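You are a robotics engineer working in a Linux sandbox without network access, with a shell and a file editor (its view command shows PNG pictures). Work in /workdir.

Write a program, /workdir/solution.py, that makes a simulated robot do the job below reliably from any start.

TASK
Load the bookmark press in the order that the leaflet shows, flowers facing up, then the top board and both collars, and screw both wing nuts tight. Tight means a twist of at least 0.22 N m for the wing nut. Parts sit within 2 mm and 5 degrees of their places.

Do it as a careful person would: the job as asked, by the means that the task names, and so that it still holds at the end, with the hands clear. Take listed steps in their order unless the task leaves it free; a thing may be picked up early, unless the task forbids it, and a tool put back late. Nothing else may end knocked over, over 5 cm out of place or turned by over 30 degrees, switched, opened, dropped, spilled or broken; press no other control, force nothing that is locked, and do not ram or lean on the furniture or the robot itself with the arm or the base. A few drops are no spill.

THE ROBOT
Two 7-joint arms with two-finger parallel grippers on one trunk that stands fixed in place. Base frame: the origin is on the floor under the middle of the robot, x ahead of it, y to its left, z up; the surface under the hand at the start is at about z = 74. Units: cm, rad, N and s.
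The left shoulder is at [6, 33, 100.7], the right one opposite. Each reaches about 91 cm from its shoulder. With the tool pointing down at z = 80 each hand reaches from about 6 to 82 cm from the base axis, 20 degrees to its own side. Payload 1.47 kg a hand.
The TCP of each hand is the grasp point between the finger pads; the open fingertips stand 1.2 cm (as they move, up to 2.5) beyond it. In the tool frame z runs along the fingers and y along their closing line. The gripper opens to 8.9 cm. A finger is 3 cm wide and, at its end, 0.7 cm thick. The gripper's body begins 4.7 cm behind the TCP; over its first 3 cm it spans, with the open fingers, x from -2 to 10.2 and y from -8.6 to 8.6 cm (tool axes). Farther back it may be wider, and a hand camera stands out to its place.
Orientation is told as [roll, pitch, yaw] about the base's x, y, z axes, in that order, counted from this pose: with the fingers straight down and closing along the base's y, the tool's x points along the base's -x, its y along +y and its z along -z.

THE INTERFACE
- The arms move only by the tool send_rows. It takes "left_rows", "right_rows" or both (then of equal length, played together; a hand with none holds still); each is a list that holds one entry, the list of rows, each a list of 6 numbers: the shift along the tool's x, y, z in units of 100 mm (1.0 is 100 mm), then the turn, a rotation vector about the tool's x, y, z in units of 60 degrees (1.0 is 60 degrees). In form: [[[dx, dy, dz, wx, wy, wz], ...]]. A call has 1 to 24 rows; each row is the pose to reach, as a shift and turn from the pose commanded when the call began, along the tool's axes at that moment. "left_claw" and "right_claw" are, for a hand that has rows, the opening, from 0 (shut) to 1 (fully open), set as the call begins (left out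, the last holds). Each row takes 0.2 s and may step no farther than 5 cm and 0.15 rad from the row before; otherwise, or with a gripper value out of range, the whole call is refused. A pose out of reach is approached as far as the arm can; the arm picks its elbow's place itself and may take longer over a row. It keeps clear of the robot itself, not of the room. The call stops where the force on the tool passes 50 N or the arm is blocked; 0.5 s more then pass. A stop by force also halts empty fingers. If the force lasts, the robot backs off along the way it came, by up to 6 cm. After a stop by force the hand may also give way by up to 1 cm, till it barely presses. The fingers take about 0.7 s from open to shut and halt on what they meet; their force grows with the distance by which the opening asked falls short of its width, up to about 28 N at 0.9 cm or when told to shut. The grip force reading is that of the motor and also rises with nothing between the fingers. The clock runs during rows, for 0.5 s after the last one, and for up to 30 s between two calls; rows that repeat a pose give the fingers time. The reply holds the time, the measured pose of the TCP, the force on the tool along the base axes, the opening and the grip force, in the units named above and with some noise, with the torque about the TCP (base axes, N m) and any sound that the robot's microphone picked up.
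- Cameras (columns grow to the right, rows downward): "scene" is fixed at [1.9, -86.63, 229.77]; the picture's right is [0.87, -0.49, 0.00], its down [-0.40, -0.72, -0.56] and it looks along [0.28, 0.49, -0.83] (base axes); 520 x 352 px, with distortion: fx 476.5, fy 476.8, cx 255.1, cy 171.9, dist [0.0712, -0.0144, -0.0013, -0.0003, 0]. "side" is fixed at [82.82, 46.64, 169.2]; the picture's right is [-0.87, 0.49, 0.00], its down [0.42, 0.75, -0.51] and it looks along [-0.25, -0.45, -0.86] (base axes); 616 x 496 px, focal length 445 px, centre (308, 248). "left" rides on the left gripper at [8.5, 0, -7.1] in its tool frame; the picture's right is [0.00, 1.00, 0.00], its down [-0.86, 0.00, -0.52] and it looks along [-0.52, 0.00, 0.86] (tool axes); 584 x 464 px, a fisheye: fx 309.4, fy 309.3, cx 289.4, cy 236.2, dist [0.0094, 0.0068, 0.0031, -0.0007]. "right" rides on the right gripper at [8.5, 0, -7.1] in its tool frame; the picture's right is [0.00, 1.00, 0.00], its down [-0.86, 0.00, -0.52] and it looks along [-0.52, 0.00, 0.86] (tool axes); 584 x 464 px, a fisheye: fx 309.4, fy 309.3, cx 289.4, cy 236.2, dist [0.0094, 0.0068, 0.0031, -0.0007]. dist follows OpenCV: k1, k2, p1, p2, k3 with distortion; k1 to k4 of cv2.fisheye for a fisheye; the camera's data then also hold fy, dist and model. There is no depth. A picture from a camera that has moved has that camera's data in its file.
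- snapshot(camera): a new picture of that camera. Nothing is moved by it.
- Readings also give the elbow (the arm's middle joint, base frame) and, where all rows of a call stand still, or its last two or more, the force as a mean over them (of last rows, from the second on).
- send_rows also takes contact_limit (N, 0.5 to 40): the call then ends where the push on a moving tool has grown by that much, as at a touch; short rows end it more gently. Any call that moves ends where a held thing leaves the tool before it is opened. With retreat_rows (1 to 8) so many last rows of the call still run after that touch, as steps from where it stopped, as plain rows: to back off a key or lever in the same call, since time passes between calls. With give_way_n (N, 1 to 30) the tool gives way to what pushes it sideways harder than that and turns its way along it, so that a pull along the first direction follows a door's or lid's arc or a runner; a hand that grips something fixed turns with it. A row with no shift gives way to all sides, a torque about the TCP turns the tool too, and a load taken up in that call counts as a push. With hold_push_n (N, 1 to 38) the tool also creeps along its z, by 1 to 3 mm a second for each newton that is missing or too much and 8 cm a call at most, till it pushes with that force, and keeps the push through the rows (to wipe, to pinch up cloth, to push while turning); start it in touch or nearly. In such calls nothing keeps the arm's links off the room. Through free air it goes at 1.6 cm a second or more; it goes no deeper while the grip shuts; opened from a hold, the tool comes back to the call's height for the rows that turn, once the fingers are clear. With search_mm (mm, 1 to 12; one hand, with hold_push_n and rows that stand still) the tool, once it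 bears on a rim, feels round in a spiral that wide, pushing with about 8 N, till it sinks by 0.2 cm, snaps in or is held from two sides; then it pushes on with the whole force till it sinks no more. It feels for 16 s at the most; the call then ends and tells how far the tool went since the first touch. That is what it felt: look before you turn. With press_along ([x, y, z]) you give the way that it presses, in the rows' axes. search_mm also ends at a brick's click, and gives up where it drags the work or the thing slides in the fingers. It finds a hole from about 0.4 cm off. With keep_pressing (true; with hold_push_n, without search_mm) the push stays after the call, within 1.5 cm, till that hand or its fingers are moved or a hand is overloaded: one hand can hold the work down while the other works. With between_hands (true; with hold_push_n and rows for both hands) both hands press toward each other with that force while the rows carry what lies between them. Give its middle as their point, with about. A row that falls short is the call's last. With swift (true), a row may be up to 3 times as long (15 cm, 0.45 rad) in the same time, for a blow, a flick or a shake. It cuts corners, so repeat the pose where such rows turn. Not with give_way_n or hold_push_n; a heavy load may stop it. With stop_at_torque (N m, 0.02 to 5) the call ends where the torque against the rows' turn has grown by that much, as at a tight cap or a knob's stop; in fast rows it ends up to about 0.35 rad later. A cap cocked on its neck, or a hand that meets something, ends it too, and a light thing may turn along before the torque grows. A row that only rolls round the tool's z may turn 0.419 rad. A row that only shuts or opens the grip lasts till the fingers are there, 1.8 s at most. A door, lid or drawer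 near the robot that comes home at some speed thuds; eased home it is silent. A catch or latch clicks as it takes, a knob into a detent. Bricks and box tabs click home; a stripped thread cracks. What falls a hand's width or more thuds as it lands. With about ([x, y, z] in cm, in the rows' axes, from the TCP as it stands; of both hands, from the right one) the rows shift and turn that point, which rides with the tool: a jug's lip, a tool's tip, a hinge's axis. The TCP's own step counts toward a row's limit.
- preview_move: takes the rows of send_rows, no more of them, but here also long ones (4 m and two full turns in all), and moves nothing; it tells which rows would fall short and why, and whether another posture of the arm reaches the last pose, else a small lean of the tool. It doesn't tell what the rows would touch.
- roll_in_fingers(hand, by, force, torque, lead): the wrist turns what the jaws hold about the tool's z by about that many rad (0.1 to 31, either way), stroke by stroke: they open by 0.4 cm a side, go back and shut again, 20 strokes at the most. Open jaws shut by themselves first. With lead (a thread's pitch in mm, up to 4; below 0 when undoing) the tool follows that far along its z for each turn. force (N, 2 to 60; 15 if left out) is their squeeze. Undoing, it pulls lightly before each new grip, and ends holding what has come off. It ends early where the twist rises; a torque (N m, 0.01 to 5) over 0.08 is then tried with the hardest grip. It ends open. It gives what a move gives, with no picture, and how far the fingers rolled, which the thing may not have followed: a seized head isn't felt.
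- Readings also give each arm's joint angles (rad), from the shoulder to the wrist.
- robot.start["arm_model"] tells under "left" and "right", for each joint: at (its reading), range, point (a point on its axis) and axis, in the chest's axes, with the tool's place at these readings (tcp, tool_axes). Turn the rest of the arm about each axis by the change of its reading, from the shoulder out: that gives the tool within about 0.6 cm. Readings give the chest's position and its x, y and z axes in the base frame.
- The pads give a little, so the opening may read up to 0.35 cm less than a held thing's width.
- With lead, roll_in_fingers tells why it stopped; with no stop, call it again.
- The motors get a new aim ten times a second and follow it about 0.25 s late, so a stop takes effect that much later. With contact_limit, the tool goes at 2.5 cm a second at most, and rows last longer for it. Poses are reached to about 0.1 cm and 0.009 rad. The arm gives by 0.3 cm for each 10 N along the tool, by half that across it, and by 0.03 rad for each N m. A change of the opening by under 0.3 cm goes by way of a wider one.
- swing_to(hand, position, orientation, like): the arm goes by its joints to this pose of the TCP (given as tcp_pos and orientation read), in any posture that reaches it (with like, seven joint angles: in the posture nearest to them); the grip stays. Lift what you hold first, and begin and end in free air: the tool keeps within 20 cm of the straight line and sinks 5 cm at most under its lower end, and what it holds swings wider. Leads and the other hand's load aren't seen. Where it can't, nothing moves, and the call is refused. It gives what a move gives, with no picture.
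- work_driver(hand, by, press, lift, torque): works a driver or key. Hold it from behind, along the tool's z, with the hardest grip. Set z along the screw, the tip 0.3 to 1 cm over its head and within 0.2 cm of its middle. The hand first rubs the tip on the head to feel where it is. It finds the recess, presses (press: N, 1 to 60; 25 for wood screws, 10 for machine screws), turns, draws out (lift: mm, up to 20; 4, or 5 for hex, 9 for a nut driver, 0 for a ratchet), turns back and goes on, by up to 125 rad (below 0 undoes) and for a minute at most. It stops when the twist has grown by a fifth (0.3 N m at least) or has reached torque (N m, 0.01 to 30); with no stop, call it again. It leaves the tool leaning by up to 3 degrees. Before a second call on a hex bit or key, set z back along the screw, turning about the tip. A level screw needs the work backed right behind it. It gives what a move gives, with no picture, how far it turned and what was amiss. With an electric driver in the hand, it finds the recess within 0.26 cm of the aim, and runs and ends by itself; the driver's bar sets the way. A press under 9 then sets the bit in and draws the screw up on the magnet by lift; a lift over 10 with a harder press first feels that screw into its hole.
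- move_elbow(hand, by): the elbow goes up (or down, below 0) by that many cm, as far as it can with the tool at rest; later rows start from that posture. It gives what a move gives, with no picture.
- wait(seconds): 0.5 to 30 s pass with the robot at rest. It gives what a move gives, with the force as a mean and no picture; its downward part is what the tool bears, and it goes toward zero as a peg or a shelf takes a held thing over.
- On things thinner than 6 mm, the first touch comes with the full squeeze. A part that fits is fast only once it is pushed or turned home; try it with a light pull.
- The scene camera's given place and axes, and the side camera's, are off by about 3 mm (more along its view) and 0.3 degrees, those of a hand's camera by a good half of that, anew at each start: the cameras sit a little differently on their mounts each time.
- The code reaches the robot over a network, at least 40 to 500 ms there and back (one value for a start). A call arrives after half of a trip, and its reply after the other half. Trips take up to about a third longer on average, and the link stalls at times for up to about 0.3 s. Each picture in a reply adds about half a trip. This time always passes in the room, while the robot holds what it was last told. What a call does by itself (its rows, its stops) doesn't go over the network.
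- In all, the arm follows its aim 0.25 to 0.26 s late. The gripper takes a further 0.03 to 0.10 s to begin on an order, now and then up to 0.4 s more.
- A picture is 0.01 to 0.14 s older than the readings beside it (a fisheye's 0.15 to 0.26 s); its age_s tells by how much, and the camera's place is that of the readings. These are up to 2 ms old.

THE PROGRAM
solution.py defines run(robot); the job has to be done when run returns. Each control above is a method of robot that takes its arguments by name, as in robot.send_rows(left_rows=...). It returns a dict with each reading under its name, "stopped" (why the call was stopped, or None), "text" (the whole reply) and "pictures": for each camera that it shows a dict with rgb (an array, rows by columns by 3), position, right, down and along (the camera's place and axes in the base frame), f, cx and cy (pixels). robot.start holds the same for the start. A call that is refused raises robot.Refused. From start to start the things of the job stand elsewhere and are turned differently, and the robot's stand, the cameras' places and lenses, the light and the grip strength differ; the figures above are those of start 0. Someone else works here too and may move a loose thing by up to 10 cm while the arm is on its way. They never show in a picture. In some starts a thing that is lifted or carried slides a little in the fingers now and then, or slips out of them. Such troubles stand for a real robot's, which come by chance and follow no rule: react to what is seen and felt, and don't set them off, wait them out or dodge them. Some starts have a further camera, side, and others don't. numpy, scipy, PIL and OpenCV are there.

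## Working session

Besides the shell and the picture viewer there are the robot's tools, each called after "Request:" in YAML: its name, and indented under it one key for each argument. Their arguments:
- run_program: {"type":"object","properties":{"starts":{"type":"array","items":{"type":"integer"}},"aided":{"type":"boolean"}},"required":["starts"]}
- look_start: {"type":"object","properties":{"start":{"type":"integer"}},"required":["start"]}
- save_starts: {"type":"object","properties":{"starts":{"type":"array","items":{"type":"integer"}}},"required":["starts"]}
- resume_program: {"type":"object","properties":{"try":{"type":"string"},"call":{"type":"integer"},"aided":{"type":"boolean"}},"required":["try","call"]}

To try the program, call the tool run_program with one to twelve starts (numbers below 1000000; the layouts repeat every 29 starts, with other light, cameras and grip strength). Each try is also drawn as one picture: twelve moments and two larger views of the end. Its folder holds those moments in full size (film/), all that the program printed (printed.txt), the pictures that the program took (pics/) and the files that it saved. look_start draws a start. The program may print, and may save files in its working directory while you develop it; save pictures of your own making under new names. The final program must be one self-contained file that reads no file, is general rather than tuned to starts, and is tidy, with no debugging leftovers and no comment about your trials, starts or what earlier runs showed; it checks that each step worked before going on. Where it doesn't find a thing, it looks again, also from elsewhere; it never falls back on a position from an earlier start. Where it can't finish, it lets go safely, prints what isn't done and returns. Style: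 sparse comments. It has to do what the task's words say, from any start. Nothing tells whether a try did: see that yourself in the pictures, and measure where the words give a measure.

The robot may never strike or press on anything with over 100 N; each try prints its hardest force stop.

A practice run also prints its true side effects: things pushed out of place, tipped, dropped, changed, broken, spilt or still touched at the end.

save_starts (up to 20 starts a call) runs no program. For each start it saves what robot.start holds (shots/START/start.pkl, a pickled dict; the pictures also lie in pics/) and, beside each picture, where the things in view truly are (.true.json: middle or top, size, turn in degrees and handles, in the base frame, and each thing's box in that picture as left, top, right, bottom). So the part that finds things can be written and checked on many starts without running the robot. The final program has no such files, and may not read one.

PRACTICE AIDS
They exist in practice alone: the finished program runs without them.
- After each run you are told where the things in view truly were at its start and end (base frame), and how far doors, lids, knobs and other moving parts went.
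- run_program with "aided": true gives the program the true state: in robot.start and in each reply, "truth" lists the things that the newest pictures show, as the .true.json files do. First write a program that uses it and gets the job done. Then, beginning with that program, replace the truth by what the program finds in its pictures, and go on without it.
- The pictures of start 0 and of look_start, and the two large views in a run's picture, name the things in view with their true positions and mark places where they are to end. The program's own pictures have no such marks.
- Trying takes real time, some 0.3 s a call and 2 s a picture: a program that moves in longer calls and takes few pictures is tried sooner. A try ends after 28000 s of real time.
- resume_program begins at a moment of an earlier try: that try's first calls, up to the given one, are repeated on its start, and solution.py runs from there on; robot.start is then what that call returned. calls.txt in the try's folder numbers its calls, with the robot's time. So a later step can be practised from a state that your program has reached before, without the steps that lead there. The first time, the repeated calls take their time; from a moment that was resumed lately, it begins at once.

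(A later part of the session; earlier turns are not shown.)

```bash
cd /workdir; for s in 412 413; do echo == $s; grep -a "TRUTH.*\|INJECT\|LOST\|searched\|shove\|drag\|fetch\|restage\|match\|DONE" runs/024_start$s/log.txt | awk '/DONE collar/{c++} c>=2' | cut -c1-210 | head -60; done
```

```text
== 412
[578] DONE collar
[578] fetch nut [66.128  8.004 74.   ] left True cost 0.000 skew 0.000 [0.    0.    2.727]
[580] TRUTH [('nut', [66.0, 7.9, 75.0], 40), ('nut', [71.6, -3.5, 75.0], 148)]
[585] TRUTH [('nut', [66.1, 7.9, 75.1], 40), ('nut', [71.6, -3.5, 75.0], 148)]
[588] INJECT nut [39.032 -5.9   73.999]
[591] LOST nut [39.032 -5.9   73.999]
[594] TRUTH [('nut', [36.6, -12.5, 74.6], -11), ('nut', [71.6, -3.5, 75.0], 148)]
[598] match [ 35.75 -12.25  74.  ] toppled nut [ 36.55 -12.85  74.  ] -1.885 0.816 (2.03, 0, 3)
[598] searched nut [('toppled nut', array([ 36.55, -12.85,  74.  ]), 0.0, 0.82), ('nut', array([71.772, -3.393, 74.   ]), 0.0, 0.61)]
[598] fetch nut [ 36.55 -12.85  74.  ] right False cost 0 skew 0.000 [0.5   0.    2.452]
[600] match [ 36.55 -12.85  74.  ] toppled nut [ 36.55 -12.65  74.  ] -1.676 0.905 (2.03, 0, 1)
[600] fetch nut [ 36.55 -12.65  74.  ] right False cost 0 skew 0.000 [0.5   0.    2.452]
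[602] match [ 36.55 -12.65  74.  ] toppled nut [ 36.55 -12.85  74.  ] -1.676 0.901 (1.57, 0, 1)
[607] restage [ 38. -12.  74.]
[612] LOST nut [ 38. -12.  74.]
[615] TRUTH [('nut', [37.9, -13.4, 74.6], -10), ('nut', [71.6, -3.5, 75.0], 148)]
[619] match [ 37.25 -13.    74.  ] toppled nut [ 37.85 -13.7   74.  ] -1.676 0.831 (2.03, 0, 3)
[619] searched nut [('toppled nut', array([ 37.85, -13.7 ,  74.  ]), 0.0, 0.83), ('nut', array([71.772, -3.393, 74.   ]), 0.0, 0.61)]
[619] fetch nut [ 37.85 -13.7   74.  ] right False cost 0 skew 0.000 [0.5   0.    2.452]
[621] match [ 37.85 -13.7   74.  ] toppled nut [ 37.95 -13.6   74.  ] -1.676 0.902 (2.03, 0, 1)
[626] restage [ 38. -12.  74.]
[631] LOST nut [ 38. -12.  74.]
[634] TRUTH [('nut', [37.5, -13.4, 74.6], -22), ('nut', [71.6, -3.5, 75.0], 148)]
[638] match [ 36.75 -13.    74.  ] toppled nut [ 37.45 -13.7   74.  ] -1.885 0.830 (2.03, 0, 3)
[638] searched nut [('toppled nut', array([ 37.45, -13.7 ,  74.  ]), 0.0, 0.83), ('nut', array([71.772, -3.393, 74.   ]), 0.0, 0.61)]
[638] fetch nut [ 37.45 -13.7   74.  ] right False cost 0 skew 0.000 [0.5   0.    2.452]
[640] match [ 37.45 -13.7   74.  ] toppled nut [ 37.45 -13.6   74.  ] -1.885 0.912 (2.03, 0, 1)
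[645] restage [ 38. -12.  74.]
[650] LOST nut [ 38. -12.  74.]
[654] TRUTH [('nut', [37.6, -13.5, 74.6], -19), ('nut', [71.6, -3.5, 75.0], 148)]
[658] match [ 37.   -13.25  74.  ] toppled nut [ 37.6  -13.75  74.  ] -1.885 0.848 (2.03, 0, 3)
[658] searched nut [('toppled nut', array([ 37.6 , -13.75,  74.  ]), 0.0, 0.85), ('nut', array([71.763, -3.579, 74.   ]), 0.0, 0.59)]
[658] fetch nut [ 37.6  -13.75  74.  ] right False cost 0 skew 0.000 [0.5   0.    2.452]
[660] match [ 37.6  -13.75  74.  ] toppled nut [ 37.6  -13.65  74.  ] -1.885 0.917 (2.03, 0, 1)
[665] restage [ 38. -12.  74.]
[670] LOST nut [ 38. -12.  74.]
[673] TRUTH [('nut', [37.9, -13.6, 74.6], -10), ('nut', [71.6, -3.5, 75.0], 148)]
[677] match [ 37.5  -13.25  74.  ] toppled nut [ 37.9  -13.85  74.  ] -1.676 0.829 (2.03, 0, 3)
[677] searched nut [('toppled nut', array([ 37.9 , -13.85,  74.  ]), 0.0, 0.83), ('nut', array([71.717, -3.584, 74.   ]), 0.0, 0.57)]
[677] fetch nut [ 37.9  -13.85  74.  ] right False cost 0 skew 0.000 [0.5   0.    2.452]
[679] match [ 37.9  -13.85  74.  ] toppled nut [ 37.9  -13.95  74.  ] -1.676 0.909 (1.57, 0, 1)
[684] restage [ 38. -12.  74.]
[689] LOST nut [ 38. -12.  74.]
[692] TRUTH [('nut', [37.6, -13.5, 74.6], -19), ('nut', [71.6, -3.5, 75.0], 148)]
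[696] match [ 37.   -13.25  74.  ] toppled nut [ 37.6  -13.85  74.  ] -1.885 0.852 (2.03, 0, 3)
[696] searched nut [('toppled nut', array([ 37.6 , -13.85,  74.  ]), 0.0, 0.85), ('nut', array([71.717, -3.584, 74.   ]), 0.0, 0.57)]
[696] fetch nut [ 37.6  -13.85  74.  ] right False cost 0 skew 0.000 [0.5   0.    2.452]
[698] match [ 37.6  -13.85  74.  ] toppled nut [ 37.6  -13.75  74.  ] -1.885 0.908 (2.03, 0, 1)
[703] restage [ 38. -12.  74.]
[708] LOST nut [ 38. -12.  74.]
[711] TRUTH [('nut', [38.1, -13.2, 74.6], -2), ('nut', [71.6, -3.5, 75.0], 148)]
[715] match [ 37.5 -13.   74. ] toppled nut [ 38.2 -13.5  74. ] -1.676 0.849 (2.03, 0, 3)
[715] searched nut [('toppled nut', array([ 38.2, -13.5,  74. ]), 0.0, 0.85), ('nut', array([71.717, -3.584, 74.   ]), 0.0, 0.57)]
[715] fetch nut [ 38.2 -13.5  74. ] right False cost 0 skew 0.000 [0.5   0.    2.452]
[717] match [ 38.2 -13.5  74. ] toppled nut [ 38.2 -13.3  74. ] -1.676 0.908 (2.03, 0, 1)
[722] restage [ 38. -12.  74.]
[727] LOST nut [ 38. -12.  74.]
[730] TRUTH [('nut', [38.1, -13.4, 74.6], 12), ('nut', [71.6, -3.5, 75.0], 148)]
[734] match [ 37.25 -13.5   74.  ] toppled nut [ 38.15 -13.7   74.  ] -1.257 0.850 (2.03, 0, 3)
[734] searched nut [('toppled nut', array([ 38.15, -13.7 ,  74.  ]), 0.0, 0.85), ('nut', array([71.717, -3.584, 74.   ]), 0.0, 0.57)]
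== 413
[400] DONE collar
[400] fetch nut [74.69  13.522 74.   ] left True cost 0.000 skew 0.000 [-0.    -0.     2.727]
[403] TRUTH [('nut', [53.0, 21.6, 75.0], 148), ('nut', [74.7, 13.5, 75.0], -11)]
[408] TRUTH [('nut', [53.0, 21.6, 75.0], 148), ('nut', [74.7, 13.5, 75.1], -11)]
[411] INJECT nut [41.842 10.051 73.998]
[414] LOST nut [41.842 10.051 73.998]
[416] TRUTH [('nut', [53.0, 21.6, 75.0], 148), ('nut', [40.8, 10.3, 74.6], 13)]
[420] match [40. 10. 74.] toppled nut [40.7 10.7 74. ] 1.885 0.808 (2.03, 0, 3)
[420] match [45.25 35.5  74.  ] toppled nut [46.25 36.   74.  ] 0.419 0.668 (1.57, 0.3, 2)
[420] match [46.75 40.25 74.  ] nut [46.85 40.65 74.  ] -1.990 0.758 (0, 0, 2)
[420] match [50.   46.75 74.  ] toppled nut [49.2  45.55 74.  ] -1.047 0.640 (1.57, 0.3, 2)
[420] match [53.   21.75 74.  ] nut [53.1  21.95 74.  ] 2.618 0.791 (0, 0, 2)
[420] match [56.25 31.25 74.  ] toppled nut [55.55 31.95 74.  ] 1.257 0.557 (2.03, 0, 2)
[420] searched nut [('toppled nut', array([40.7, 10.7, 74. ]), 0.0, 0.81), ('nut', array([53.1 , 21.95, 74.  ]), 0.0, 0.79), ('nut', array([46.85, 40.65, 74.  ]), 0.0, 0.76), ('toppled nut', array([46.25, 36.  
[420] fetch nut [53.1  21.95 74.  ] left True cost 0.000 skew 0.000 [-0.    -0.     2.727]
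[427] TRUTH [('nut', [52.9, 21.6, 75.1], 148), ('nut', [40.8, 10.3, 74.6], 13)]
[430] INJECT nut [53.147 22.92  73.998]
[433] LOST nut [53.147 22.92  73.998]
[435] TRUTH [('nut', [53.9, 17.8, 74.6], -177), ('nut', [40.8, 10.3, 74.6], 13)]
[439] match [40. 10. 74.] toppled nut [40.6 10.7 74. ] 1.676 0.889 (2.03, 0, 3)
[439] match [46.75 40.25 74.  ] nut [47.05 40.75 74.  ] -1.990 0.625 (0, 0, 3)
[439] match [54.   18.25 74.  ] nut [54.   18.15 74.  ] 3.037 0.647 (0, 0, 3)
[445] match [40.   10.25 74.  ] toppled nut [40.6  10.65 74.  ] 1.676 0.872 (2.03, 0, 2)
[445] match [53.5   4.25 74.  ] toppled nut [55.1   5.85 74.  ] -2.723 0.293 (1.57, 0, 1)
[445] match [53.75 18.25 74.  ] toppled nut [53.85 17.55 74.  ] -1.676 0.820 (2.03, 0, 2)
[445] match [56.75  2.75 74.  ] toppled nut [58.35  4.35 74.  ] -2.723 0.379 (1.57, 0, 1)
[445] match [64.25 -0.5  74.  ] toppled nut [63.65 -2.1  74.  ] -2.304 0.196 (1.57, 0, 1)
[445] searched nut [('toppled nut', array([40.6 , 10.65, 74.  ]), 0.0, 0.87), ('toppled nut', array([53.85, 17.55, 74.  ]), 0.0, 0.82), ('nut', array([46.85, 40.65, 74.  ]), 0.0, 0.76), ('toppled nut', array([4
[445] fetch nut [40.6  10.65 74.  ] left False cost 0.700 skew 0.000 [0.313 0.    2.819]
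[447] match [40.6  10.65 74.  ] toppled nut [40.7  10.55 74.  ] 1.885 0.896 (2.03, 0, 1)
[447] fetch nut [40.7  10.55 74.  ] left False cost 1.300 skew 0.000 [-0.103  0.     2.864]
[449] match [40.7  10.55 74.  ] toppled nut [40.7  10.65 74.  ] 1.885 0.791 (2.03, 0, 1)
[455] LOST nut [41.157  9.249 77.841]
[458] TRUTH [('nut', [53.9, 17.8, 74.6], -177), ('nut', [41.2, 9.1, 75.0], 15)]
[462] match [41.25  9.25 74.  ] nut [41.05  9.15 74.  ] -2.827 0.842 (0, 0, 3)
[462] match [45.25 35.75 74.  ] toppled nut [46.25 36.05 74.  ] 0.419 0.668 (1.57, 0.3, 2)
[462] match [46.75 40.25 74.  ] nut [46.85 40.65 74.  ] -1.990 0.772 (0, 0, 2)
[462] match [49.75 46.75 74.  ] toppled nut [49.15 45.55 74.  ] -1.047 0.648 (1.57, 0.3, 2)
[462] match [56.25 31.25 74.  ] toppled nut [55.55 31.95 74.  ] 1.257 0.549 (2.03, 0, 2)
[462] searched nut [('nut', array([41.05,  9.15, 74.  ]), 0.0, 0.84), ('toppled nut', array([53.85, 17.55, 74.  ]), 0.0, 0.82), ('nut', array([46.85, 40.65, 74.  ]), 0.0, 0.77), ('toppled nut', array([46.25, 36
[462] fetch nut [41.05  9.15 74.  ] left True cost 0.000 skew 0.000 [0.    0.    2.727]
[469] TRUTH [('nut', [53.9, 17.8, 74.6], -177), ('nut', [41.2, 9.1, 75.1], 15)]
[472] TRUTH [('nut', [53.9, 17.8, 74.6], -177), ('nut', [42.8, 15.8, 83.8], 156)]
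[474] TRUTH [('nut', [53.9, 17.8, 74.6], -177), ('nut', [49.6, 12.6, 82.8], -115)]
[480] TRUTH [('nut', [53.9, 17.8, 74.6], -177), ('nut', [49.7, 12.6, 82.1], 66)]
[486] TRUTH [('nut', [53.9, 17.8, 74.6], -177), ('nut', [49.6, 12.5, 82.0], -114)]
[492] TRUTH [('nut', [53.9, 17.8, 74.6], -177), ('nut', [49.6, 12.5, 82.0], 66)]
[498] TRUTH [('nut', [53.9, 17.8, 74.6], -177), ('nut', [49.6, 12.5, 81.9], -115)]
[504] TRUTH [('nut', [53.9, 17.8, 74.6], -177), ('nut', [49.6, 12.4, 81.9], 65)]
[510] TRUTH [('nut', [53.9, 17.8, 74.6], -177), ('nut', [49.4, 12.3, 81.8], -116)]
[516] TRUTH [('nut', [53.9, 17.8, 74.6], -177), ('nut', [49.4, 12.3, 81.8], 64)]
[522] TRUTH [('nut', [53.9, 17.8, 74.6], -177), ('nut', [49.3, 12.4, 81.7], -116)]
[528] TRUTH [('nut', [53.9, 17.8, 74.6], -177), ('nut', [49.2, 12.5, 81.7], 63)]
[534] TRUTH [('nut', [53.9, 17.8, 74.6], -177), ('nut', [49.1, 12.6, 81.6], -117)]
[540] TRUTH [('nut', [53.9, 17.8, 74.6], -177), ('nut', [49.0, 12.6, 81.6], 63)]
[576] TRUTH [('nut', [53.9, 17.8, 74.6], -177), ('nut', [49.0, 12.7, 81.5], -106)]
[606] TRUTH [('nut', [53.9, 17.8, 74.6], -177), ('nut', [49.0, 12.7, 81.5], 175)]
[606] DONE nut
[606] fetch nut [53.85 17.55 74.  ] left False cost 1.300 skew 0.000 [-0.103  0.     2.864]
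[608] match [53.85 17.55 74.  ] toppled nut [54.05 17.45 74.  ] -1.885 0.565 (2.03, 0, 1)
```

```bash
cd /workdir; cat dev/x_topple.py; ls runs/024_start412; ls runs/024_start412/pics | wc -l; cat dev/pm.py; cat dev/mont.py
```

```text
_T = dict(last=None, spare=[])
def _start_no():
    import re
    m = re.search(r'start(\d+)', os.getcwd())
    return int(m.group(1)) if m else 1
def _look(self):
    r = self.robot.snapshot(camera=self.side); debug_look(self)
    tr = r.get('truth') or []
    tr = tr.get('things', tr) if isinstance(tr, dict) else tr
    s = [(t['name'][-3:], [round(c, 2) for c in t['centre']], round(t.get('yaw', 0))) for t in tr if t['name'] in ('wing nut', 'brass collar') and all(norm(np.array(t['centre'][:2]) - p[:2]) > 1 for p in _T['spare'])]
    if s and s != _T['last']: debug('TRUTH', s); _T['last'] = s
    return View(r["pictures"][self.side], self.fix, self.pose, self.opening)
Arm.look = _look
_parts = Job.parts
Job.parts = lambda self, kind: [t for t in _parts(self, kind) if all(norm((t.pose.p - p)[:2]) > 1 for p in _T['spare'])]
def get(job, kind):
    for _ in range(8):
        try:
            if job.active.held: job.restage(job.active)
            return job.fetch(kind)
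        except Unreached: debug('UNREACHED')
        except Lost as lost:
            debug('LOST', kind, lost.args[0]); job.search(kind, lost.args[0])
    raise Trouble('gave up')
def run(robot):
    job = debug_start(Job(robot)); rng = np.random.default_rng(_start_no()); job.survey(); job.draw_press_near()
    smalls = [t for t in job.loose if t.small]
    todo = [('nut', 4), ('collar', 3), ('nut', 4), ('collar', 3)]; used = []
    for kind, n in todo:
        job.on_stud = {e: ['collar'] * (kind == 'nut') for e in (-1, 1)}
        mine = [t for t in smalls if t.kind == kind and not any(t is u for u in used)]
        if not mine: continue
        used.append(mine[0]); _T['spare'] = [t.pose.p for t in job.loose if t.small and t is not mine[0]]
        try:
            for i in range(n + 1):
                arm = get(job, kind); debug('GOT', kind, i)
                if i == n: job.restage(arm); break
                cloud = job.cloud(); spots = grid(np.arange(38, 74, 2.), np.arange(-30, 31, 2.), [TABLE]); spots = spots[norm((spots - arm.shoulder)[:, :2]) < 66]
                room = np.array([norm((cloud - s)[:, :2]).min() for s in spots]); spots = spots[room > min(7, .8 * room.max())]
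                s = spots[rng.integers(len(spots))]; d = heading(rng.uniform(0, 6.28)); h = rng.uniform(5, 13)
                tool = pointing_down(s + (h + 2.7) * UP, arm.bearing(s) + rng.uniform(-1.5, 1.5))
                if not job.travel(arm, tool.moved(-5 * d + max(0, 8 - h) * UP)): continue
                held, arm.held = arm.held, None; v = rng.uniform(0, 3)
                arm.play([arm.aim.moved(k * v * d) for k in (1, 2, 3, 4)], opening=8.8); arm.rest(1.5)
                debug('INJECT', kind, s, 'h', h, 'v', v)
                job.search(kind, s)
        except (Trouble, robot.Refused) as t:
            print('FAILED', kind, i, t); debug('FAILED', kind, t)
    job.withdraw()
calls.txt
d247_lid.jpg
d274_lid.jpg
d301_lid.jpg
d327_lid.jpg
d354_lid.jpg
d378_lid.jpg
d553_small.jpg
d567_small.jpg
film.png
log.txt
looks.pkl
printed.txt
solution.py
0
import sys,glob,cv2,numpy as np
run=glob.glob(f'/workdir/runs/{sys.argv[1]}*')[0]; o=dict(a.split('=') for a in sys.argv[3:] if '=' in a); ids=[int(a) for a in sys.argv[3:] if '=' not in a]
ims=[]
for c in ids:
    im=cv2.imread(glob.glob(f'{run}/pics/{c:03d}_*.png')[0]); k=float(o.get('k',1)); im=cv2.resize(im,None,fx=k,fy=k,interpolation=cv2.INTER_AREA); cv2.putText(im,str(c),(4,16),0,.55,(0,0,255),2); ims.append(im)
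n=int(o.get('cols',3))
while len(ims)%n: ims.append(0*ims[0])
cv2.imwrite(f'/workdir/view/{sys.argv[2]}.png',np.vstack([np.hstack(ims[i:i+n]) for i in range(0,len(ims),n)]))
"""mont.py run out callA callB ... [crop=x0,y0,x1,y1] [k=2] [cols=3]: montage of the pictures taken at these calls"""
import sys,glob,pickle,cv2,numpy as np
run=glob.glob(f'/workdir/runs/{sys.argv[1]}*')[0]; o=dict(a.split('=') for a in sys.argv[3:] if '=' in a); calls=[int(a) for a in sys.argv[3:] if '=' not in a]
L=pickle.load(open(run+'/looks.pkl','rb')); P=sorted(glob.glob(run+'/pics/*.png')); P=P[len(P)-len(L):]
ims=[]
for c in calls:
    i=int(np.argmin([abs(l[0]-c) for l in L])); im=cv2.imread(P[i])
    if 'crop' in o: x0,y0,x1,y1=map(int,o['crop'].split(',')); im=im[y0:y1,x0:x1]
    k=float(o.get('k',1)); im=cv2.resize(im,None,fx=k,fy=k,interpolation=cv2.INTER_CUBIC); cv2.putText(im,str(L[i][0]),(4,16),0,.55,(0,0,255),2); ims.append(im)
n=int(o.get('cols',3))
while len(ims)%n: ims.append(0*ims[0])
cv2.imwrite(f'/workdir/view/{sys.argv[2]}.png',np.vstack([np.hstack(ims[i:i+n]) for i in range(0,len(ims),n)]))ls: cannot access 'runs/024_start412/pics': No such file or directory
```

```bash
cd /workdir; awk -F'[][]' '$2>=619 && $2<=632' runs/024_start412/log.txt | cut -c1-230; echo; sed -n '620,633p' runs/024_start412/calls.txt | cut -c1-250; ls runs/024_start4*/ | grep -c pics; cat dev/debug.py
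```

```text
[619] match [ 37.25 -13.    74.  ] toppled nut [ 37.85 -13.7   74.  ] -1.676 0.831 (2.03, 0, 3)
[619] searched nut [('toppled nut', array([ 37.85, -13.7 ,  74.  ]), 0.0, 0.83), ('nut', array([71.772, -3.393, 74.   ]), 0.0, 0.61)]
[619] fetch nut [ 37.85 -13.7   74.  ] right False cost 0 skew 0.000 [0.5   0.    2.452]
[620]  mv r 14 [ 37.85 -14.27  81.47] err [ 0.05 -0.07  0.02] op 8.90 F [0.4 0.3 0.4] Tz 0.01 sag 0.05 J7 2.13 {right_claw:1.000} 
[621] match [ 37.85 -13.7   74.  ] toppled nut [ 37.95 -13.6   74.  ] -1.676 0.902 (2.03, 0, 1)
[622]  mv r 8 [ 37.92 -14.18  79.12] err [ 0.02 -0.08 -0.03] op 5.60 F [-0.6  0.5  0.1] Tz 0.00 sag 0.02 J7 2.24 {right_claw:0.632} 
[623]  mv r 8 [ 37.89 -14.05  76.36] err [-0.01  0.05 -0.09] op 5.60 F [-0.4 -0.4  0.4] Tz 0.00 sag 0.12 J7 2.40 {contact_limit:4.000} 
[624]  mv r 4 [ 37.95 -14.1   76.45] err [ 0.05 -0.02  0.03] op 3.80 F [ 0.2 -1.   3.2] Tz 0.01 sag 0.12 J7 2.40 {right_claw:0.284} 
[625]  mv r 4 [ 37.95 -14.1   76.45] err [ 0.05 -0.02  0.03] op 3.80 F [ 0.4 -1.1  3.1] Tz 0.05 sag 0.12 J7 2.40 {right_claw:0.000} 
[626]  mv r 10 [ 37.91 -14.1   80.37] err [ 0.01 -0.02 -0.05] op 3.80 F [ 0.  -0.4 -0.1] Tz -0.03 sag 0.00 J7 2.20  
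[626] restage [ 38. -12.  74.]
[627]  mv r 9 [ 37.92 -10.97  79.07] err [-0.08 -0.01  0.05] op 3.80 F [ 0.1 -0.1 -0.8] Tz -0.04 sag 0.41 J7 3.00  
[628]  mv r 7 [ 38.02 -10.95  78.49] err [ 0.02  0.01 -0.03] op 3.80 F [-0.1  0.1  0. ] Tz 0.02 sag 0.41 J7 3.00  
[629]  mv r 5 [ 37.93 -10.91  76.94] err [-0.07  0.05  0.02] op 3.80 F [0.4 0.9 0.4] Tz 0.02 sag 0.43 J7 3.01 {contact_limit:3} 
[630]  mv r 4 [ 37.95 -10.91  76.98] err [-0.03  0.04  0.05] op 5.33 F [-0.2 -0.4 -0.1] Tz 0.00 sag 0.43 J7 3.00 {right_claw:0.598} 
[631]  mv r 8 [ 38.   -10.95  80.92] err [ 0.02 -0.01 -0.01] op 5.33 F [-0.4  0.4 -0.4] Tz -0.01 sag 0.38 J7 2.96  
[631] LOST nut [ 38. -12.  74.]
[632]  mv r 24 [ 37.94 -11.99  95.79] err [-0.06 -0.   -0.05] op 8.89 F [-0.5 -0.4  0. ] Tz 0.04 sag 0.27 J7 -0.18 {right_claw:1.000} 

620 1419.7 s send_rows
621 1419.9 s snapshot
622 1423.0 s send_rows
623 1425.3 s send_rows
624 1427.2 s send_rows
625 1428.7 s send_rows
626 1431.4 s send_rows
627 1434.0 s send_rows
628 1436.2 s send_rows
629 1437.8 s send_rows
630 1439.5 s send_rows
631 1441.8 s send_rows
632 1447.4 s send_rows
633 1449.1 s send_rows
0


import pickle, os, traceback
np.set_printoptions(precision=3, suppress=True, linewidth=200)
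_D = dict(calls=0, looks=[], f=None, job=None)
def debug(*a):
    if _D['f'] is None: _D['f'] = open('log.txt', 'w')
    def s(x):
        if isinstance(x, (float, np.floating)): return '%.3f' % x
        if isinstance(x, dict): return '{' + ' '.join('%s:%s' % (k, s(v)) for k, v in x.items()) + '}'
        return str(x).replace('\n', '')
    print('[%d]' % _D['calls'], *map(s, a), file=_D['f'], flush=True)
def debug_move(arm, poses, o):
    r = arm.reply
    debug(' mv', arm.side[0], len(poses), arm.pose.p.round(2), 'err', (arm.pose.p - poses[-1].p).round(2), 'op %.2f' % arm.opening, 'F', arm.reading('ft_force'), 'Tz %.2f' % arm.reading('wrist_torque')[2], 'sag %.2f' % arm.elbow_sag, 'J7 %.2f' % arm.reading('joint angles')[6], {k: v for k, v in o.items()} or '', (r['stopped'] or '')[:90])
def debug_look(arm):
    _D['looks'].append((_D['calls'], arm.side, arm.pose.p, arm.pose.R, arm.opening, arm.fix.copy()))
    pickle.dump(_D['looks'], open('looks.pkl', 'wb'))
def debug_draw(v, t, name, load=0):
    P, e, _, _ = match_edges(v, t, 3); k = 2
    im = cv2.resize(v.rgb[..., ::-1].astype(np.uint8), None, fx=k, fy=k, interpolation=cv2.INTER_CUBIC)
    for u, x in zip(v.pixel(P), e): cv2.circle(im, tuple(int(a) for a in ((u + .5) * k - .5) * 8), 8, (0, 255, 0) if abs(x) < 1.1 else (0, 0, 255), -1, cv2.LINE_AA, 3)
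    cv2.imwrite('d%03d_%s.jpg' % (_D['calls'], name), im)
def debug_held(arm, view, best):
    h = arm.held.pose
    debug('held', arm.held.kind, 'q', best[0], h.p, 'rv', rotvec(h.R @ rot(np.pi, 0, 0) @ rot(0, 0, np.pi * (h.R[0, 0] < 0))), best[1] and support(view, best[1]))
    if best[1] and best[0] < .75: debug_draw(view, best[1], 'held')
def debug_seen(view, thing, seen):
    debug('seen', thing.kind, *((seen.pose.p, seen.pose.p - thing.pose.p, 'dyaw', wrap(seen.pose.yaw - thing.pose.yaw, np.pi), 'tilt', seen.pose.tilt, support(view, seen)) if seen else ('NOT',)))
    if not seen: debug_draw(view, thing, 'unseen')
def debug_world(job):
    for t in job.loose + job.rests + [job.base]: debug(' thing', t.kind, t.pose.p, 'yaw %.0f tilt %.1f' % (np.degrees(t.pose.yaw), np.degrees(t.pose.tilt)), t.score)
    debug('leaflet', job.leaflet and job.leaflet.p, 'fix', [a.fix for a in job.arms])
def debug_lid(job, view):
    lid = refine([view], job.lid(), FLAT, (12, 9, 7, 5, 4, 3, 2, 2)); debug('  lidyaw', np.degrees(lid.pose.yaw), lid.pose.p, support(view, lid))
class _Count:
    def __init__(s, r): s._r = r
    def __getattr__(s, k):
        a = getattr(s._r, k)
        if k in ('start', 'Refused'): return a
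        def f(*p, **kw):
            r = a(*p, **kw); _D['calls'] += 1
            t = r.get('text', '')
            for l in t.split('\n'):
                if any(w in l for w in ('sound', 'heard', 'thud', 'click', 'crack', 'short')): debug('TEXT', l[:250])
            return r
        return f
def debug_start(job):
    job.robot = _Count(job.robot)
    for a in job.arms: a.robot = job.robot
    return job
```

```bash
cd /workdir; for s in 413 414 416 418 422; do echo == $s; grep -a "TRUTH.*\|INJECT\|LOST\|shove\|drag\|fetch\|restage\|DONE" runs/024_start$s/log.txt | awk '/DONE collar/{c++} c>=2' | grep -av "8[0-9]\.[0-9]\]" | cut -c1-130 | head -46; done
```

```text
== 413
[400] DONE collar
[400] fetch nut [74.69  13.522 74.   ] left True cost 0.000 skew 0.000 [-0.    -0.     2.727]
[403] TRUTH [('nut', [53.0, 21.6, 75.0], 148), ('nut', [74.7, 13.5, 75.0], -11)]
[408] TRUTH [('nut', [53.0, 21.6, 75.0], 148), ('nut', [74.7, 13.5, 75.1], -11)]
[411] INJECT nut [41.842 10.051 73.998]
[414] LOST nut [41.842 10.051 73.998]
[416] TRUTH [('nut', [53.0, 21.6, 75.0], 148), ('nut', [40.8, 10.3, 74.6], 13)]
[420] fetch nut [53.1  21.95 74.  ] left True cost 0.000 skew 0.000 [-0.    -0.     2.727]
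[427] TRUTH [('nut', [52.9, 21.6, 75.1], 148), ('nut', [40.8, 10.3, 74.6], 13)]
[430] INJECT nut [53.147 22.92  73.998]
[433] LOST nut [53.147 22.92  73.998]
[435] TRUTH [('nut', [53.9, 17.8, 74.6], -177), ('nut', [40.8, 10.3, 74.6], 13)]
[445] fetch nut [40.6  10.65 74.  ] left False cost 0.700 skew 0.000 [0.313 0.    2.819]
[447] fetch nut [40.7  10.55 74.  ] left False cost 1.300 skew 0.000 [-0.103  0.     2.864]
[455] LOST nut [41.157  9.249 77.841]
[458] TRUTH [('nut', [53.9, 17.8, 74.6], -177), ('nut', [41.2, 9.1, 75.0], 15)]
[462] fetch nut [41.05  9.15 74.  ] left True cost 0.000 skew 0.000 [0.    0.    2.727]
[469] TRUTH [('nut', [53.9, 17.8, 74.6], -177), ('nut', [41.2, 9.1, 75.1], 15)]
[606] DONE nut
[606] fetch nut [53.85 17.55 74.  ] left False cost 1.300 skew 0.000 [-0.103  0.     2.864]
[608] LOST nut [53.85 17.55 74.  ]
[614] fetch nut [47.1 40.7 74. ] left False cost 1.550 skew 0.250 [0.012 0.003 2.975]
[617] LOST nut [47.1 40.7 74. ]
[656] fetch nut [53.85 17.55 74.  ] left False cost 1.300 skew 0.000 [-0.103  0.     2.864]
[659] LOST nut [53.85 17.55 74.  ]
[665] fetch nut [47.  40.6 74. ] left False cost 1.150 skew -0.250 [ 0.003 -0.001  2.864]
[667] LOST nut [47.  40.6 74. ]
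[707] fetch nut [53.85 17.55 74.  ] left False cost 1.300 skew 0.000 [-0.103  0.     2.864]
[710] LOST nut [53.85 17.55 74.  ]
[717] fetch nut [47.   40.65 74.  ] left False cost 1.550 skew 0.250 [0.012 0.003 2.975]
[720] LOST nut [47.   40.65 74.  ]
[761] fetch nut [53.8  17.65 74.  ] left False cost 1.300 skew 0.000 [-0.103  0.     2.864]
[764] LOST nut [53.8  17.65 74.  ]
[770] fetch nut [47.   40.65 74.  ] left False cost 1.550 skew 0.250 [0.012 0.003 2.975]
[773] LOST nut [47.   40.65 74.  ]
[813] fetch nut [53.8  17.65 74.  ] left False cost 1.300 skew 0.000 [-0.103  0.     2.864]
[816] LOST nut [53.8  17.65 74.  ]
[822] fetch nut [47.   40.65 74.  ] left False cost 1.550 skew 0.250 [0.012 0.003 2.975]
[825] LOST nut [47.   40.65 74.  ]
[831] fetch nut [53.85 17.55 74.  ] left False cost 1.300 skew 0.000 [-0.103  0.     2.864]
[833] LOST nut [53.85 17.55 74.  ]
[839] fetch nut [53.9  17.55 74.  ] left False cost 1.300 skew 0.000 [-0.103  0.     2.864]
[841] LOST nut [53.9  17.55 74.  ]
[847] fetch nut [47.  40.7 74. ] left False cost 1.550 skew 0.250 [0.012 0.003 2.975]
[850] LOST nut [47.  40.7 74. ]
[891] fetch nut [53.8  17.55 74.  ] left False cost 1.300 skew 0.000 [-0.103  0.     2.864]
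== 414
[629] DONE collar
[629] fetch nut [68.348 -1.27  74.   ] right True cost 0.000 skew 0.000 [0.    0.    2.727]
[631] TRUTH [('nut', [68.4, -1.3, 75.0], 23), ('nut', [54.9, -1.3, 75.0], 141)]
[636] TRUTH [('nut', [68.4, -1.3, 75.1], 23), ('nut', [54.9, -1.3, 75.0], 141)]
[640] INJECT nut [48.558 10.611 73.996]
[643] LOST nut [48.558 10.611 73.996]
[647] TRUTH [('nut', [50.4, 14.6, 74.6], -27), ('nut', [54.9, -1.3, 75.0], 141)]
[651] fetch nut [54.85 -1.45 74.  ] left True cost 0.000 skew 0.000 [-0.    -0.     2.727]
[658] TRUTH [('nut', [50.4, 14.6, 74.6], -27), ('nut', [54.9, -1.3, 75.1], 141)]
[661] INJECT nut [51.119 -0.152 73.996]
[664] LOST nut [51.119 -0.152 73.996]
[667] TRUTH [('nut', [50.4, 14.6, 74.6], -27), ('nut', [49.7, -1.7, 75.0], 122)]
[671] fetch nut [49.5  -1.85 74.  ] right False cost 4.050 skew 1.350 [ 0.    -0.     2.609]
[678] TRUTH [('nut', [50.4, 14.6, 74.6], -27), ('nut', [49.7, -1.7, 75.1], 122)]
[679] restage [53.  0. 74.]
[685] fetch nut [53.  0. 74.] right True cost 0.000 skew 0.000 [0.    0.    2.727]
[687] TRUTH [('nut', [50.4, 14.6, 74.6], -27), ('nut', [53.0, 0.0, 75.0], 121)]
[692] TRUTH [('nut', [50.4, 14.6, 74.6], -27), ('nut', [52.9, 0.0, 75.1], 121)]
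[835] DONE nut
[835] drag toppled nut [50.45 14.85 74.  ] 0.000 0.000 3.000 3.927 0.000 0 0.000 left [48.329 12.729 74.   ] 1.257
[843] LOST nut [48.329 12.729 74.   ]
[849] fetch nut [49.15 12.75 74.  ] left True cost 0.000 skew 0.000 [-0.    -0.     2.727]
[859] INJECT nut [ 38.413 -21.067  74.   ]
[862] LOST nut [ 38.413 -21.067  74.   ]
[869] fetch nut [ 34.85 -24.55  74.  ] left False cost 0 skew 0.000 [0.5   0.    2.452]
[878] restage [ 38. -24.  74.]
[883] LOST nut [ 38. -24.  74.]
[891] fetch nut [ 37.25 -25.6   74.  ] right False cost 0 skew 0.000 [0.5   0.    2.452]
[898] restage [ 38. -24.  74.]
[903] LOST nut [ 38. -24.  74.]
[910] fetch nut [ 37.2 -24.9  74. ] right False cost 0 skew 0.000 [0.5   0.    2.452]
[917] restage [ 38. -24.  74.]
[922] LOST nut [ 38. -24.  74.]
[929] fetch nut [ 38.05 -23.6   74.  ] right True cost 0.000 skew 0.000 [-0.    -0.     2.727]
[939] INJECT nut [52.431  7.315 74.   ]
[942] LOST nut [52.431  7.315 74.   ]
[949] fetch nut [60.85  9.2  74.  ] left True cost 0.000 skew 0.000 [-0.    -0.     2.727]
[1100] DONE nut
== 416
[373] DONE collar
[373] fetch nut [59.393 -7.311 74.   ] left True cost 0.000 skew 0.000 [-0.    -0.     2.727]
[375] TRUTH [('nut', [52.0, 19.8, 75.0], -17), ('nut', [59.4, -7.3, 75.0], 176)]
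[380] TRUTH [('nut', [52.0, 19.8, 75.0], -17), ('nut', [59.4, -7.3, 75.1], 176)]
[388] restage [65. -6. 74.]
[393] fetch nut [65. -6. 74.] left True cost 0.000 skew 0.000 [-0.    -0.     2.727]
[395] TRUTH [('nut', [52.0, 19.8, 75.0], -17), ('nut', [64.9, -6.0, 75.0], 150)]
[400] TRUTH [('nut', [52.0, 19.8, 75.0], -17), ('nut', [64.9, -6.1, 75.1], 150)]
[403] INJECT nut [53.233  1.064 73.997]
[406] LOST nut [53.233  1.064 73.997]
[408] TRUTH [('nut', [52.0, 19.8, 75.0], -17), ('nut', [64.3, -2.8, 74.7], 46)]
[412] fetch nut [64.6  -3.05 74.  ] left False cost 0 skew 0.000 [0.5   0.    2.452]
[419] restage [62. -6. 74.]
[424] LOST nut [62. -6. 74.]
[428] TRUTH [('nut', [52.0, 19.8, 75.0], -17), ('nut', [61.6, -5.9, 75.0], 79)]
[432] fetch nut [61.5 -5.9 74. ] right True cost 0.000 skew 0.000 [-0.    -0.     2.727]
[439] TRUTH [('nut', [52.0, 19.8, 75.0], -17), ('nut', [61.6, -5.9, 75.1], 79)]
[442] INJECT nut [58.653  1.953 73.997]
[445] LOST nut [58.653  1.953 73.997]
[448] TRUTH [('nut', [52.0, 19.8, 75.0], -17), ('nut', [56.9, 5.2, 75.1], 9)]
[488] fetch nut [52.02  19.815 73.999] left True cost 0.000 skew 0.000 [-0.    -0.     2.727]
[495] TRUTH [('nut', [52.0, 19.8, 75.1], -17), ('nut', [56.9, 5.2, 75.1], 9)]
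[632] DONE nut
== 418
[652] DONE collar
[652] fetch nut [62.912 -3.334 74.   ] right True cost 0.000 skew 0.000 [-0.    -0.     2.727]
[654] TRUTH [('nut', [63.1, -3.7, 75.0], -7), ('nut', [43.7, 1.6, 75.0], 127)]
[654] fetch nut [63.091 -3.574 74.001] right True cost 0.000 skew 0.000 [-0.    -0.     2.727]
[661] TRUTH [('nut', [63.1, -3.5, 75.1], -7), ('nut', [43.7, 1.6, 75.0], 127)]
[664] INJECT nut [71.481 -8.473 73.997]
[667] LOST nut [71.481 -8.473 73.997]
[669] TRUTH [('nut', [71.2, -8.3, 74.6], 38), ('nut', [43.7, 1.6, 75.0], 127)]
[673] fetch nut [43.903  1.791 74.   ] right True cost 0.000 skew 0.000 [-0.    -0.     2.727]
[680] TRUTH [('nut', [71.2, -8.3, 74.6], 38), ('nut', [43.7, 1.6, 75.1], 127)]
[683] INJECT nut [ 46.542 -10.317  73.997]
[686] LOST nut [ 46.542 -10.317  73.997]
[688] TRUTH [('nut', [71.2, -8.3, 74.6], 38), ('nut', [46.7, -14.6, 74.7], -174)]
[692] fetch nut [ 46.65 -14.85  74.  ] right False cost 0 skew 0.000 [0.5   0.    2.452]
[699] restage [ 44. -12.  74.]
[704] LOST nut [ 44. -12.  74.]
[707] TRUTH [('nut', [71.2, -8.3, 74.6], 38), ('nut', [43.7, -11.5, 75.0], -132)]
[711] fetch nut [ 43.65 -11.4   74.  ] right True cost 0.000 skew 0.000 [-0.    -0.     2.727]
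[718] TRUTH [('nut', [71.2, -8.3, 74.6], 38), ('nut', [43.6, -11.5, 75.1], -132)]
[857] DONE nut
[857] drag toppled nut [72.  25.4 74. ] 0.000 0.000 3.000 0.000 0.000 0 0.000 left [75.  25.4 74. ] 2.932
[861] LOST nut [72.  25.4 74. ]
[867] fetch nut [70.85 -8.3  74.  ] right False cost 0 skew 0.000 [0.5   0.    2.452]
[871] fetch nut [71.05 -8.1  74.  ] right False cost 0 skew 0.000 [0.5   0.    2.452]
[878] restage [ 71. -12.  74.]
[883] LOST nut [ 71. -12.  74.]
[889] fetch nut [ 71.2  -10.05  74.  ] right False cost 0 skew 0.000 [0.5   0.    2.452]
[891] fetch nut [ 71.1  -10.35  74.  ] right False cost 0 skew 0.000 [0.5   0.    2.452]
[893] fetch nut [ 71.1  -10.35  74.  ] right False cost 0 skew 0.000 [0.5   0.    2.452]
[900] restage [ 71. -12.  74.]
[905] LOST nut [ 71. -12.  74.]
[911] fetch nut [ 71.1 -10.4  74. ] right False cost 0 skew 0.000 [0.5   0.    2.452]
[918] restage [ 71. -12.  74.]
[923] LOST nut [ 71. -12.  74.]
[929] fetch nut [ 70.95 -10.2   74.  ] right False cost 0 skew 0.000 [0.5   0.    2.452]
[936] restage [ 71. -12.  74.]
[941] LOST nut [ 71. -12.  74.]
[948] fetch nut [70.6 -9.7 74. ] right False cost 0 skew 0.000 [0.5   0.    2.452]
[950] fetch nut [ 70.7 -10.1  74. ] right False cost 0 skew 0.000 [0.5   0.    2.452]
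[957] restage [ 71. -12.  74.]
[962] LOST nut [ 71. -12.  74.]
[968] fetch nut [ 71.1 -10.1  74. ] right False cost 0 skew 0.000 [0.5   0.    2.452]
[975] restage [ 71. -12.  74.]
[981] LOST nut [ 71. -12.  74.]
[987] fetch nut [ 70.75 -10.1   74.  ] right False cost 0 skew 0.000 [0.5   0.    2.452]
[989] fetch nut [ 70.85 -10.5   74.  ] right False cost 0 skew 0.000 [0.5   0.    2.452]
== 422
[315] DONE collar
[315] fetch nut [59.11  -0.204 74.   ] left True cost 0.000 skew 0.000 [-0.    -0.     2.727]
[317] TRUTH [('nut', [52.2, -11.5, 74.6], 6), ('nut', [59.1, -0.2, 75.0], 173)]
[322] TRUTH [('nut', [52.2, -11.5, 74.6], 6), ('nut', [59.1, -0.2, 75.1], 173)]
[325] INJECT nut [62.178 -1.961 73.997]
[328] LOST nut [62.178 -1.961 73.997]
[331] TRUTH [('nut', [52.2, -11.5, 74.6], 6), ('nut', [65.8, 3.2, 74.7], 138)]
[335] fetch nut [50.904 -9.529 74.   ] right False cost 6.650 skew 1.350 [-0.058 -0.257  3.025]
[338] LOST nut [50.904 -9.529 74.   ]
[378] fetch nut [ 52.05 -11.85  74.  ] right False cost 0 skew 0.000 [0.5   0.    2.452]
[385] restage [ 50. -15.  74.]
[390] LOST nut [ 50. -15.  74.]
[392] TRUTH [('nut', [51.0, -15.8, 74.7], 65), ('nut', [65.8, 3.2, 74.7], 138)]
[396] fetch nut [65.5  2.8 74. ] left False cost 0 skew 0.000 [0.5   0.    2.452]
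[405] restage [65.  3. 74.]
[411] LOST nut [65.  3. 74.]
[414] TRUTH [('nut', [51.0, -15.8, 74.7], 65), ('nut', [65.4, 3.6, 75.0], 168)]
[418] fetch nut [65.25  3.6  74.  ] left True cost 0.000 skew 0.000 [-0.    -0.     2.727]
[420] TRUTH [('nut', [51.0, -15.8, 74.7], 65), ('nut', [62.0, -5.8, 75.0], 171)]
[420] LOST nut [65.25  3.6  74.  ]
[426] fetch nut [61.8 -5.9 74. ] left True cost 0.000 skew 0.000 [-0.    -0.     2.727]
[433] TRUTH [('nut', [51.0, -15.8, 74.7], 65), ('nut', [62.0, -5.8, 75.1], 171)]
[436] INJECT nut [ 58.614 -14.238  73.997]
[439] LOST nut [ 58.614 -14.238  73.997]
[444] TRUTH [('nut', [51.0, -15.8, 74.7], 65), ('nut', [58.4, -13.8, 74.6], 72)]
[448] fetch nut [ 51.3 -15.9  74. ] right False cost 0 skew 0.000 [0.5   0.    2.452]
[450] fetch nut [ 51.1 -15.8  74. ] right False cost 0 skew 0.000 [0.5   0.    2.452]
[457] restage [ 50. -15.  74.]
[462] LOST nut [ 50. -15.  74.]
[464] TRUTH [('nut', [49.8, -14.8, 75.0], 77), ('nut', [58.4, -13.8, 74.6], 72)]
[468] fetch nut [ 49.65 -14.85  74.  ] right True cost 0.000 skew 0.000 [-0.    -0.     2.727]
[475] TRUTH [('nut', [49.7, -14.8, 75.1], 77), ('nut', [58.4, -13.8, 74.6], 72)]
[616] DONE nut
[616] fetch nut [ 57.85 -13.8   74.  ] right False cost 0 skew 0.000 [0.5   0.    2.452]
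[618] drag toppled nut [ 58.15 -13.8   74.  ] 0.000 0.000 3.000 3.927 0.000 0 0.000 left [ 56.029 -15.921  74.   ] 2.932
[623] fetch nut [ 57.95 -13.8   74.  ] right False cost 0 skew 0.000 [0.5   0.    2.452]
[627] drag toppled nut [ 58.15 -13.8   74.  ] 0.000 0.000 3.000 3.927 0.000 0 0.000 left [ 56.029 -15.921  74.   ] 2.932
[631] fetch nut [ 57.95 -13.8   74.  ] right False cost 0 skew 0.000 [0.5   0.    2.452]
[635] drag toppled nut [ 58.15 -13.8   74.  ] 0.000 0.000 3.000 3.927 0.000 0 0.000 left [ 56.029 -15.921  74.   ] 2.932
[639] fetch nut [ 57.95 -13.8   74.  ] right False cost 0 skew 0.000 [0.5   0.    2.452]
[643] drag toppled nut [ 58.15 -13.8   74.  ] 0.000 0.000 3.000 3.927 0.000 0 0.000 left [ 56.029 -15.921  74.   ] 2.932
[647] drag toppled nut [ 57.95 -13.8   74.  ] 0.000 0.000 3.000 0.000 0.000 0 0.000 right [ 60.95 -13.8   74.  ] 2.723
[655] LOST nut [ 60.95 -13.8   74.  ]
[661] fetch nut [ 58.  -13.7  74. ] right False cost 0 skew 0.000 [0.5   0.    2.452]
[670] LOST nut [ 59.497 -14.299  77.858]
[676] fetch nut [ 59.25 -14.35  74.  ] right True cost 0.000 skew 0.000 [-0.    -0.     2.727]
```

```bash
cd /workdir; for b in 014 015 016 017 018 019 020 021 022 023 024; do n=$(ls -d runs/${b}_* 2>/dev/null | wc -l); i=$(grep -al INJECT runs/${b}_*/log.txt 2>/dev/null | wc -l); echo "$b n=$n injected=$i logs=$(ls runs/${b}_*/log.txt 2>/dev/null | wc -l) notdone=$(grep -al 'Not done' runs/${b}_*/printed.txt 2>/dev/null| wc -l)"; done; for d in runs/01[4-9]_* runs/02[0-3]_*; do if [ -f $d/log.txt ] && ! grep -aq INJECT $d/log.txt; then grep -a -A400 "LOST" $d/log.txt | grep -a "LOST\|searched" | awk -v d=${d#runs/} '/LOST/{l=$0; next} l{print d, l, "=>", $0; l=""}' | sed 's/array//g; s/searched [a-z]* //' | awk '{ if ($0 ~ /(7[6-9]|8[0-9]|9[0-9])\.[0-9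 ]*\] =>/) print }' | cut -c1-175; fi; done
```

```text
014 n=3 injected=0 logs=3 notdone=3
015 n=12 injected=0 logs=12 notdone=9
016 n=12 injected=6 logs=12 notdone=8
017 n=12 injected=6 logs=12 notdone=5
018 n=12 injected=12 logs=12 notdone=12
019 n=12 injected=12 logs=12 notdone=12
020 n=12 injected=10 logs=12 notdone=12
021 n=12 injected=0 logs=12 notdone=1
022 n=12 injected=12 logs=12 notdone=0
023 n=12 injected=0 logs=0 notdone=1
024 n=12 injected=12 logs=12 notdone=11
016_start123 [145] LOST board [81.531 22.626 78.522] => [166] [(([83.322, 26.03 , 74.445]), np.float64(0.2655676126088708), 0.9739583333333334), (([81.442, 22.553, 78.604]), n
016_start123 [172] LOST board [81.442 22.553 78.604] => [193] [(([83.308, 26.011, 74.471]), np.float64(0.25389399299285775), 0.9895833333333334), (([81.568, 22.771, 78.299]), 
016_start123 [199] LOST board [81.568 22.771 78.299] => [240] [(([83.131, 25.885, 74.816]), np.float64(0.2663414594085046), 0.984375)]
016_start93 [65] LOST pink [ 50.357 -16.121  84.05 ] => [71] [(([ 51.727, -16.337,  75.03 ]), np.float64(0.09467055289103274), np.float64(0.9861111111111112))]
016_start93 [83] LOST pink [42.938  0.544 83.672] => [90] [(([43.392, -2.427, 73.994]), np.float64(0.00048406280410821843), np.float64(1.0))]
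016_start93 [446] LOST nut [51.175  4.125 80.129] => [449] [(([61.627,  0.868, 73.999]), np.float64(3.3458791407490435e-05), np.float32(0.5938963)), (([42.466, 17.054, 74.   ]
017_start173 [55] LOST pink [60.679 -3.922 83.804] => [61] [(([58.241, -6.195, 73.998]), np.float64(0.00028782644725074054), np.float64(0.9982638888888888))]
017_start173 [85] LOST pink [ 59.859 -13.508  83.619] => [91] [(([ 61.061, -14.991,  75.649]), np.float64(0.12361081743684513), np.float64(0.9907407407407408))]
017_start181 [118] LOST blue [53.291 -6.527 83.729] => [125] [(([54.389, -7.361, 74.964]), np.float64(0.09229542465349462), np.float64(1.0))]
017_start181 [173] LOST felt [51.58   2.383 88.17 ] => [179] [(([50.852,  1.424, 73.992]), np.float64(6.868805296638025e-05), np.float64(0.9716435185185185))]
017_start181 [197] LOST felt [53.022 -0.602 89.163] => [204] [(([52.958, -0.528, 73.991]), np.float64(0.00027341694468407626), np.float64(0.9579199735449736))]
020_start247 [159] LOST board [69.332 20.98  77.941] => [165] [(([69.355, 20.961, 75.221]), np.float64(0.0004274002563476093), np.float64(0.9953703703703703))]
021_start320 [384] LOST nut [53.463 10.309 85.505] => [416] [(([44.455,  3.144, 74.   ]), np.float64(3.5311350570122276e-05), np.float32(0.6042672))]
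021_start347 [228] LOST nut [49.393  6.259 79.283] => [230] [(([ 77.977, -14.641,  74.   ]), np.float64(3.7040702123924932e-06), np.float32(2.3172326)), (([48.372,  1.42 , 74.
```

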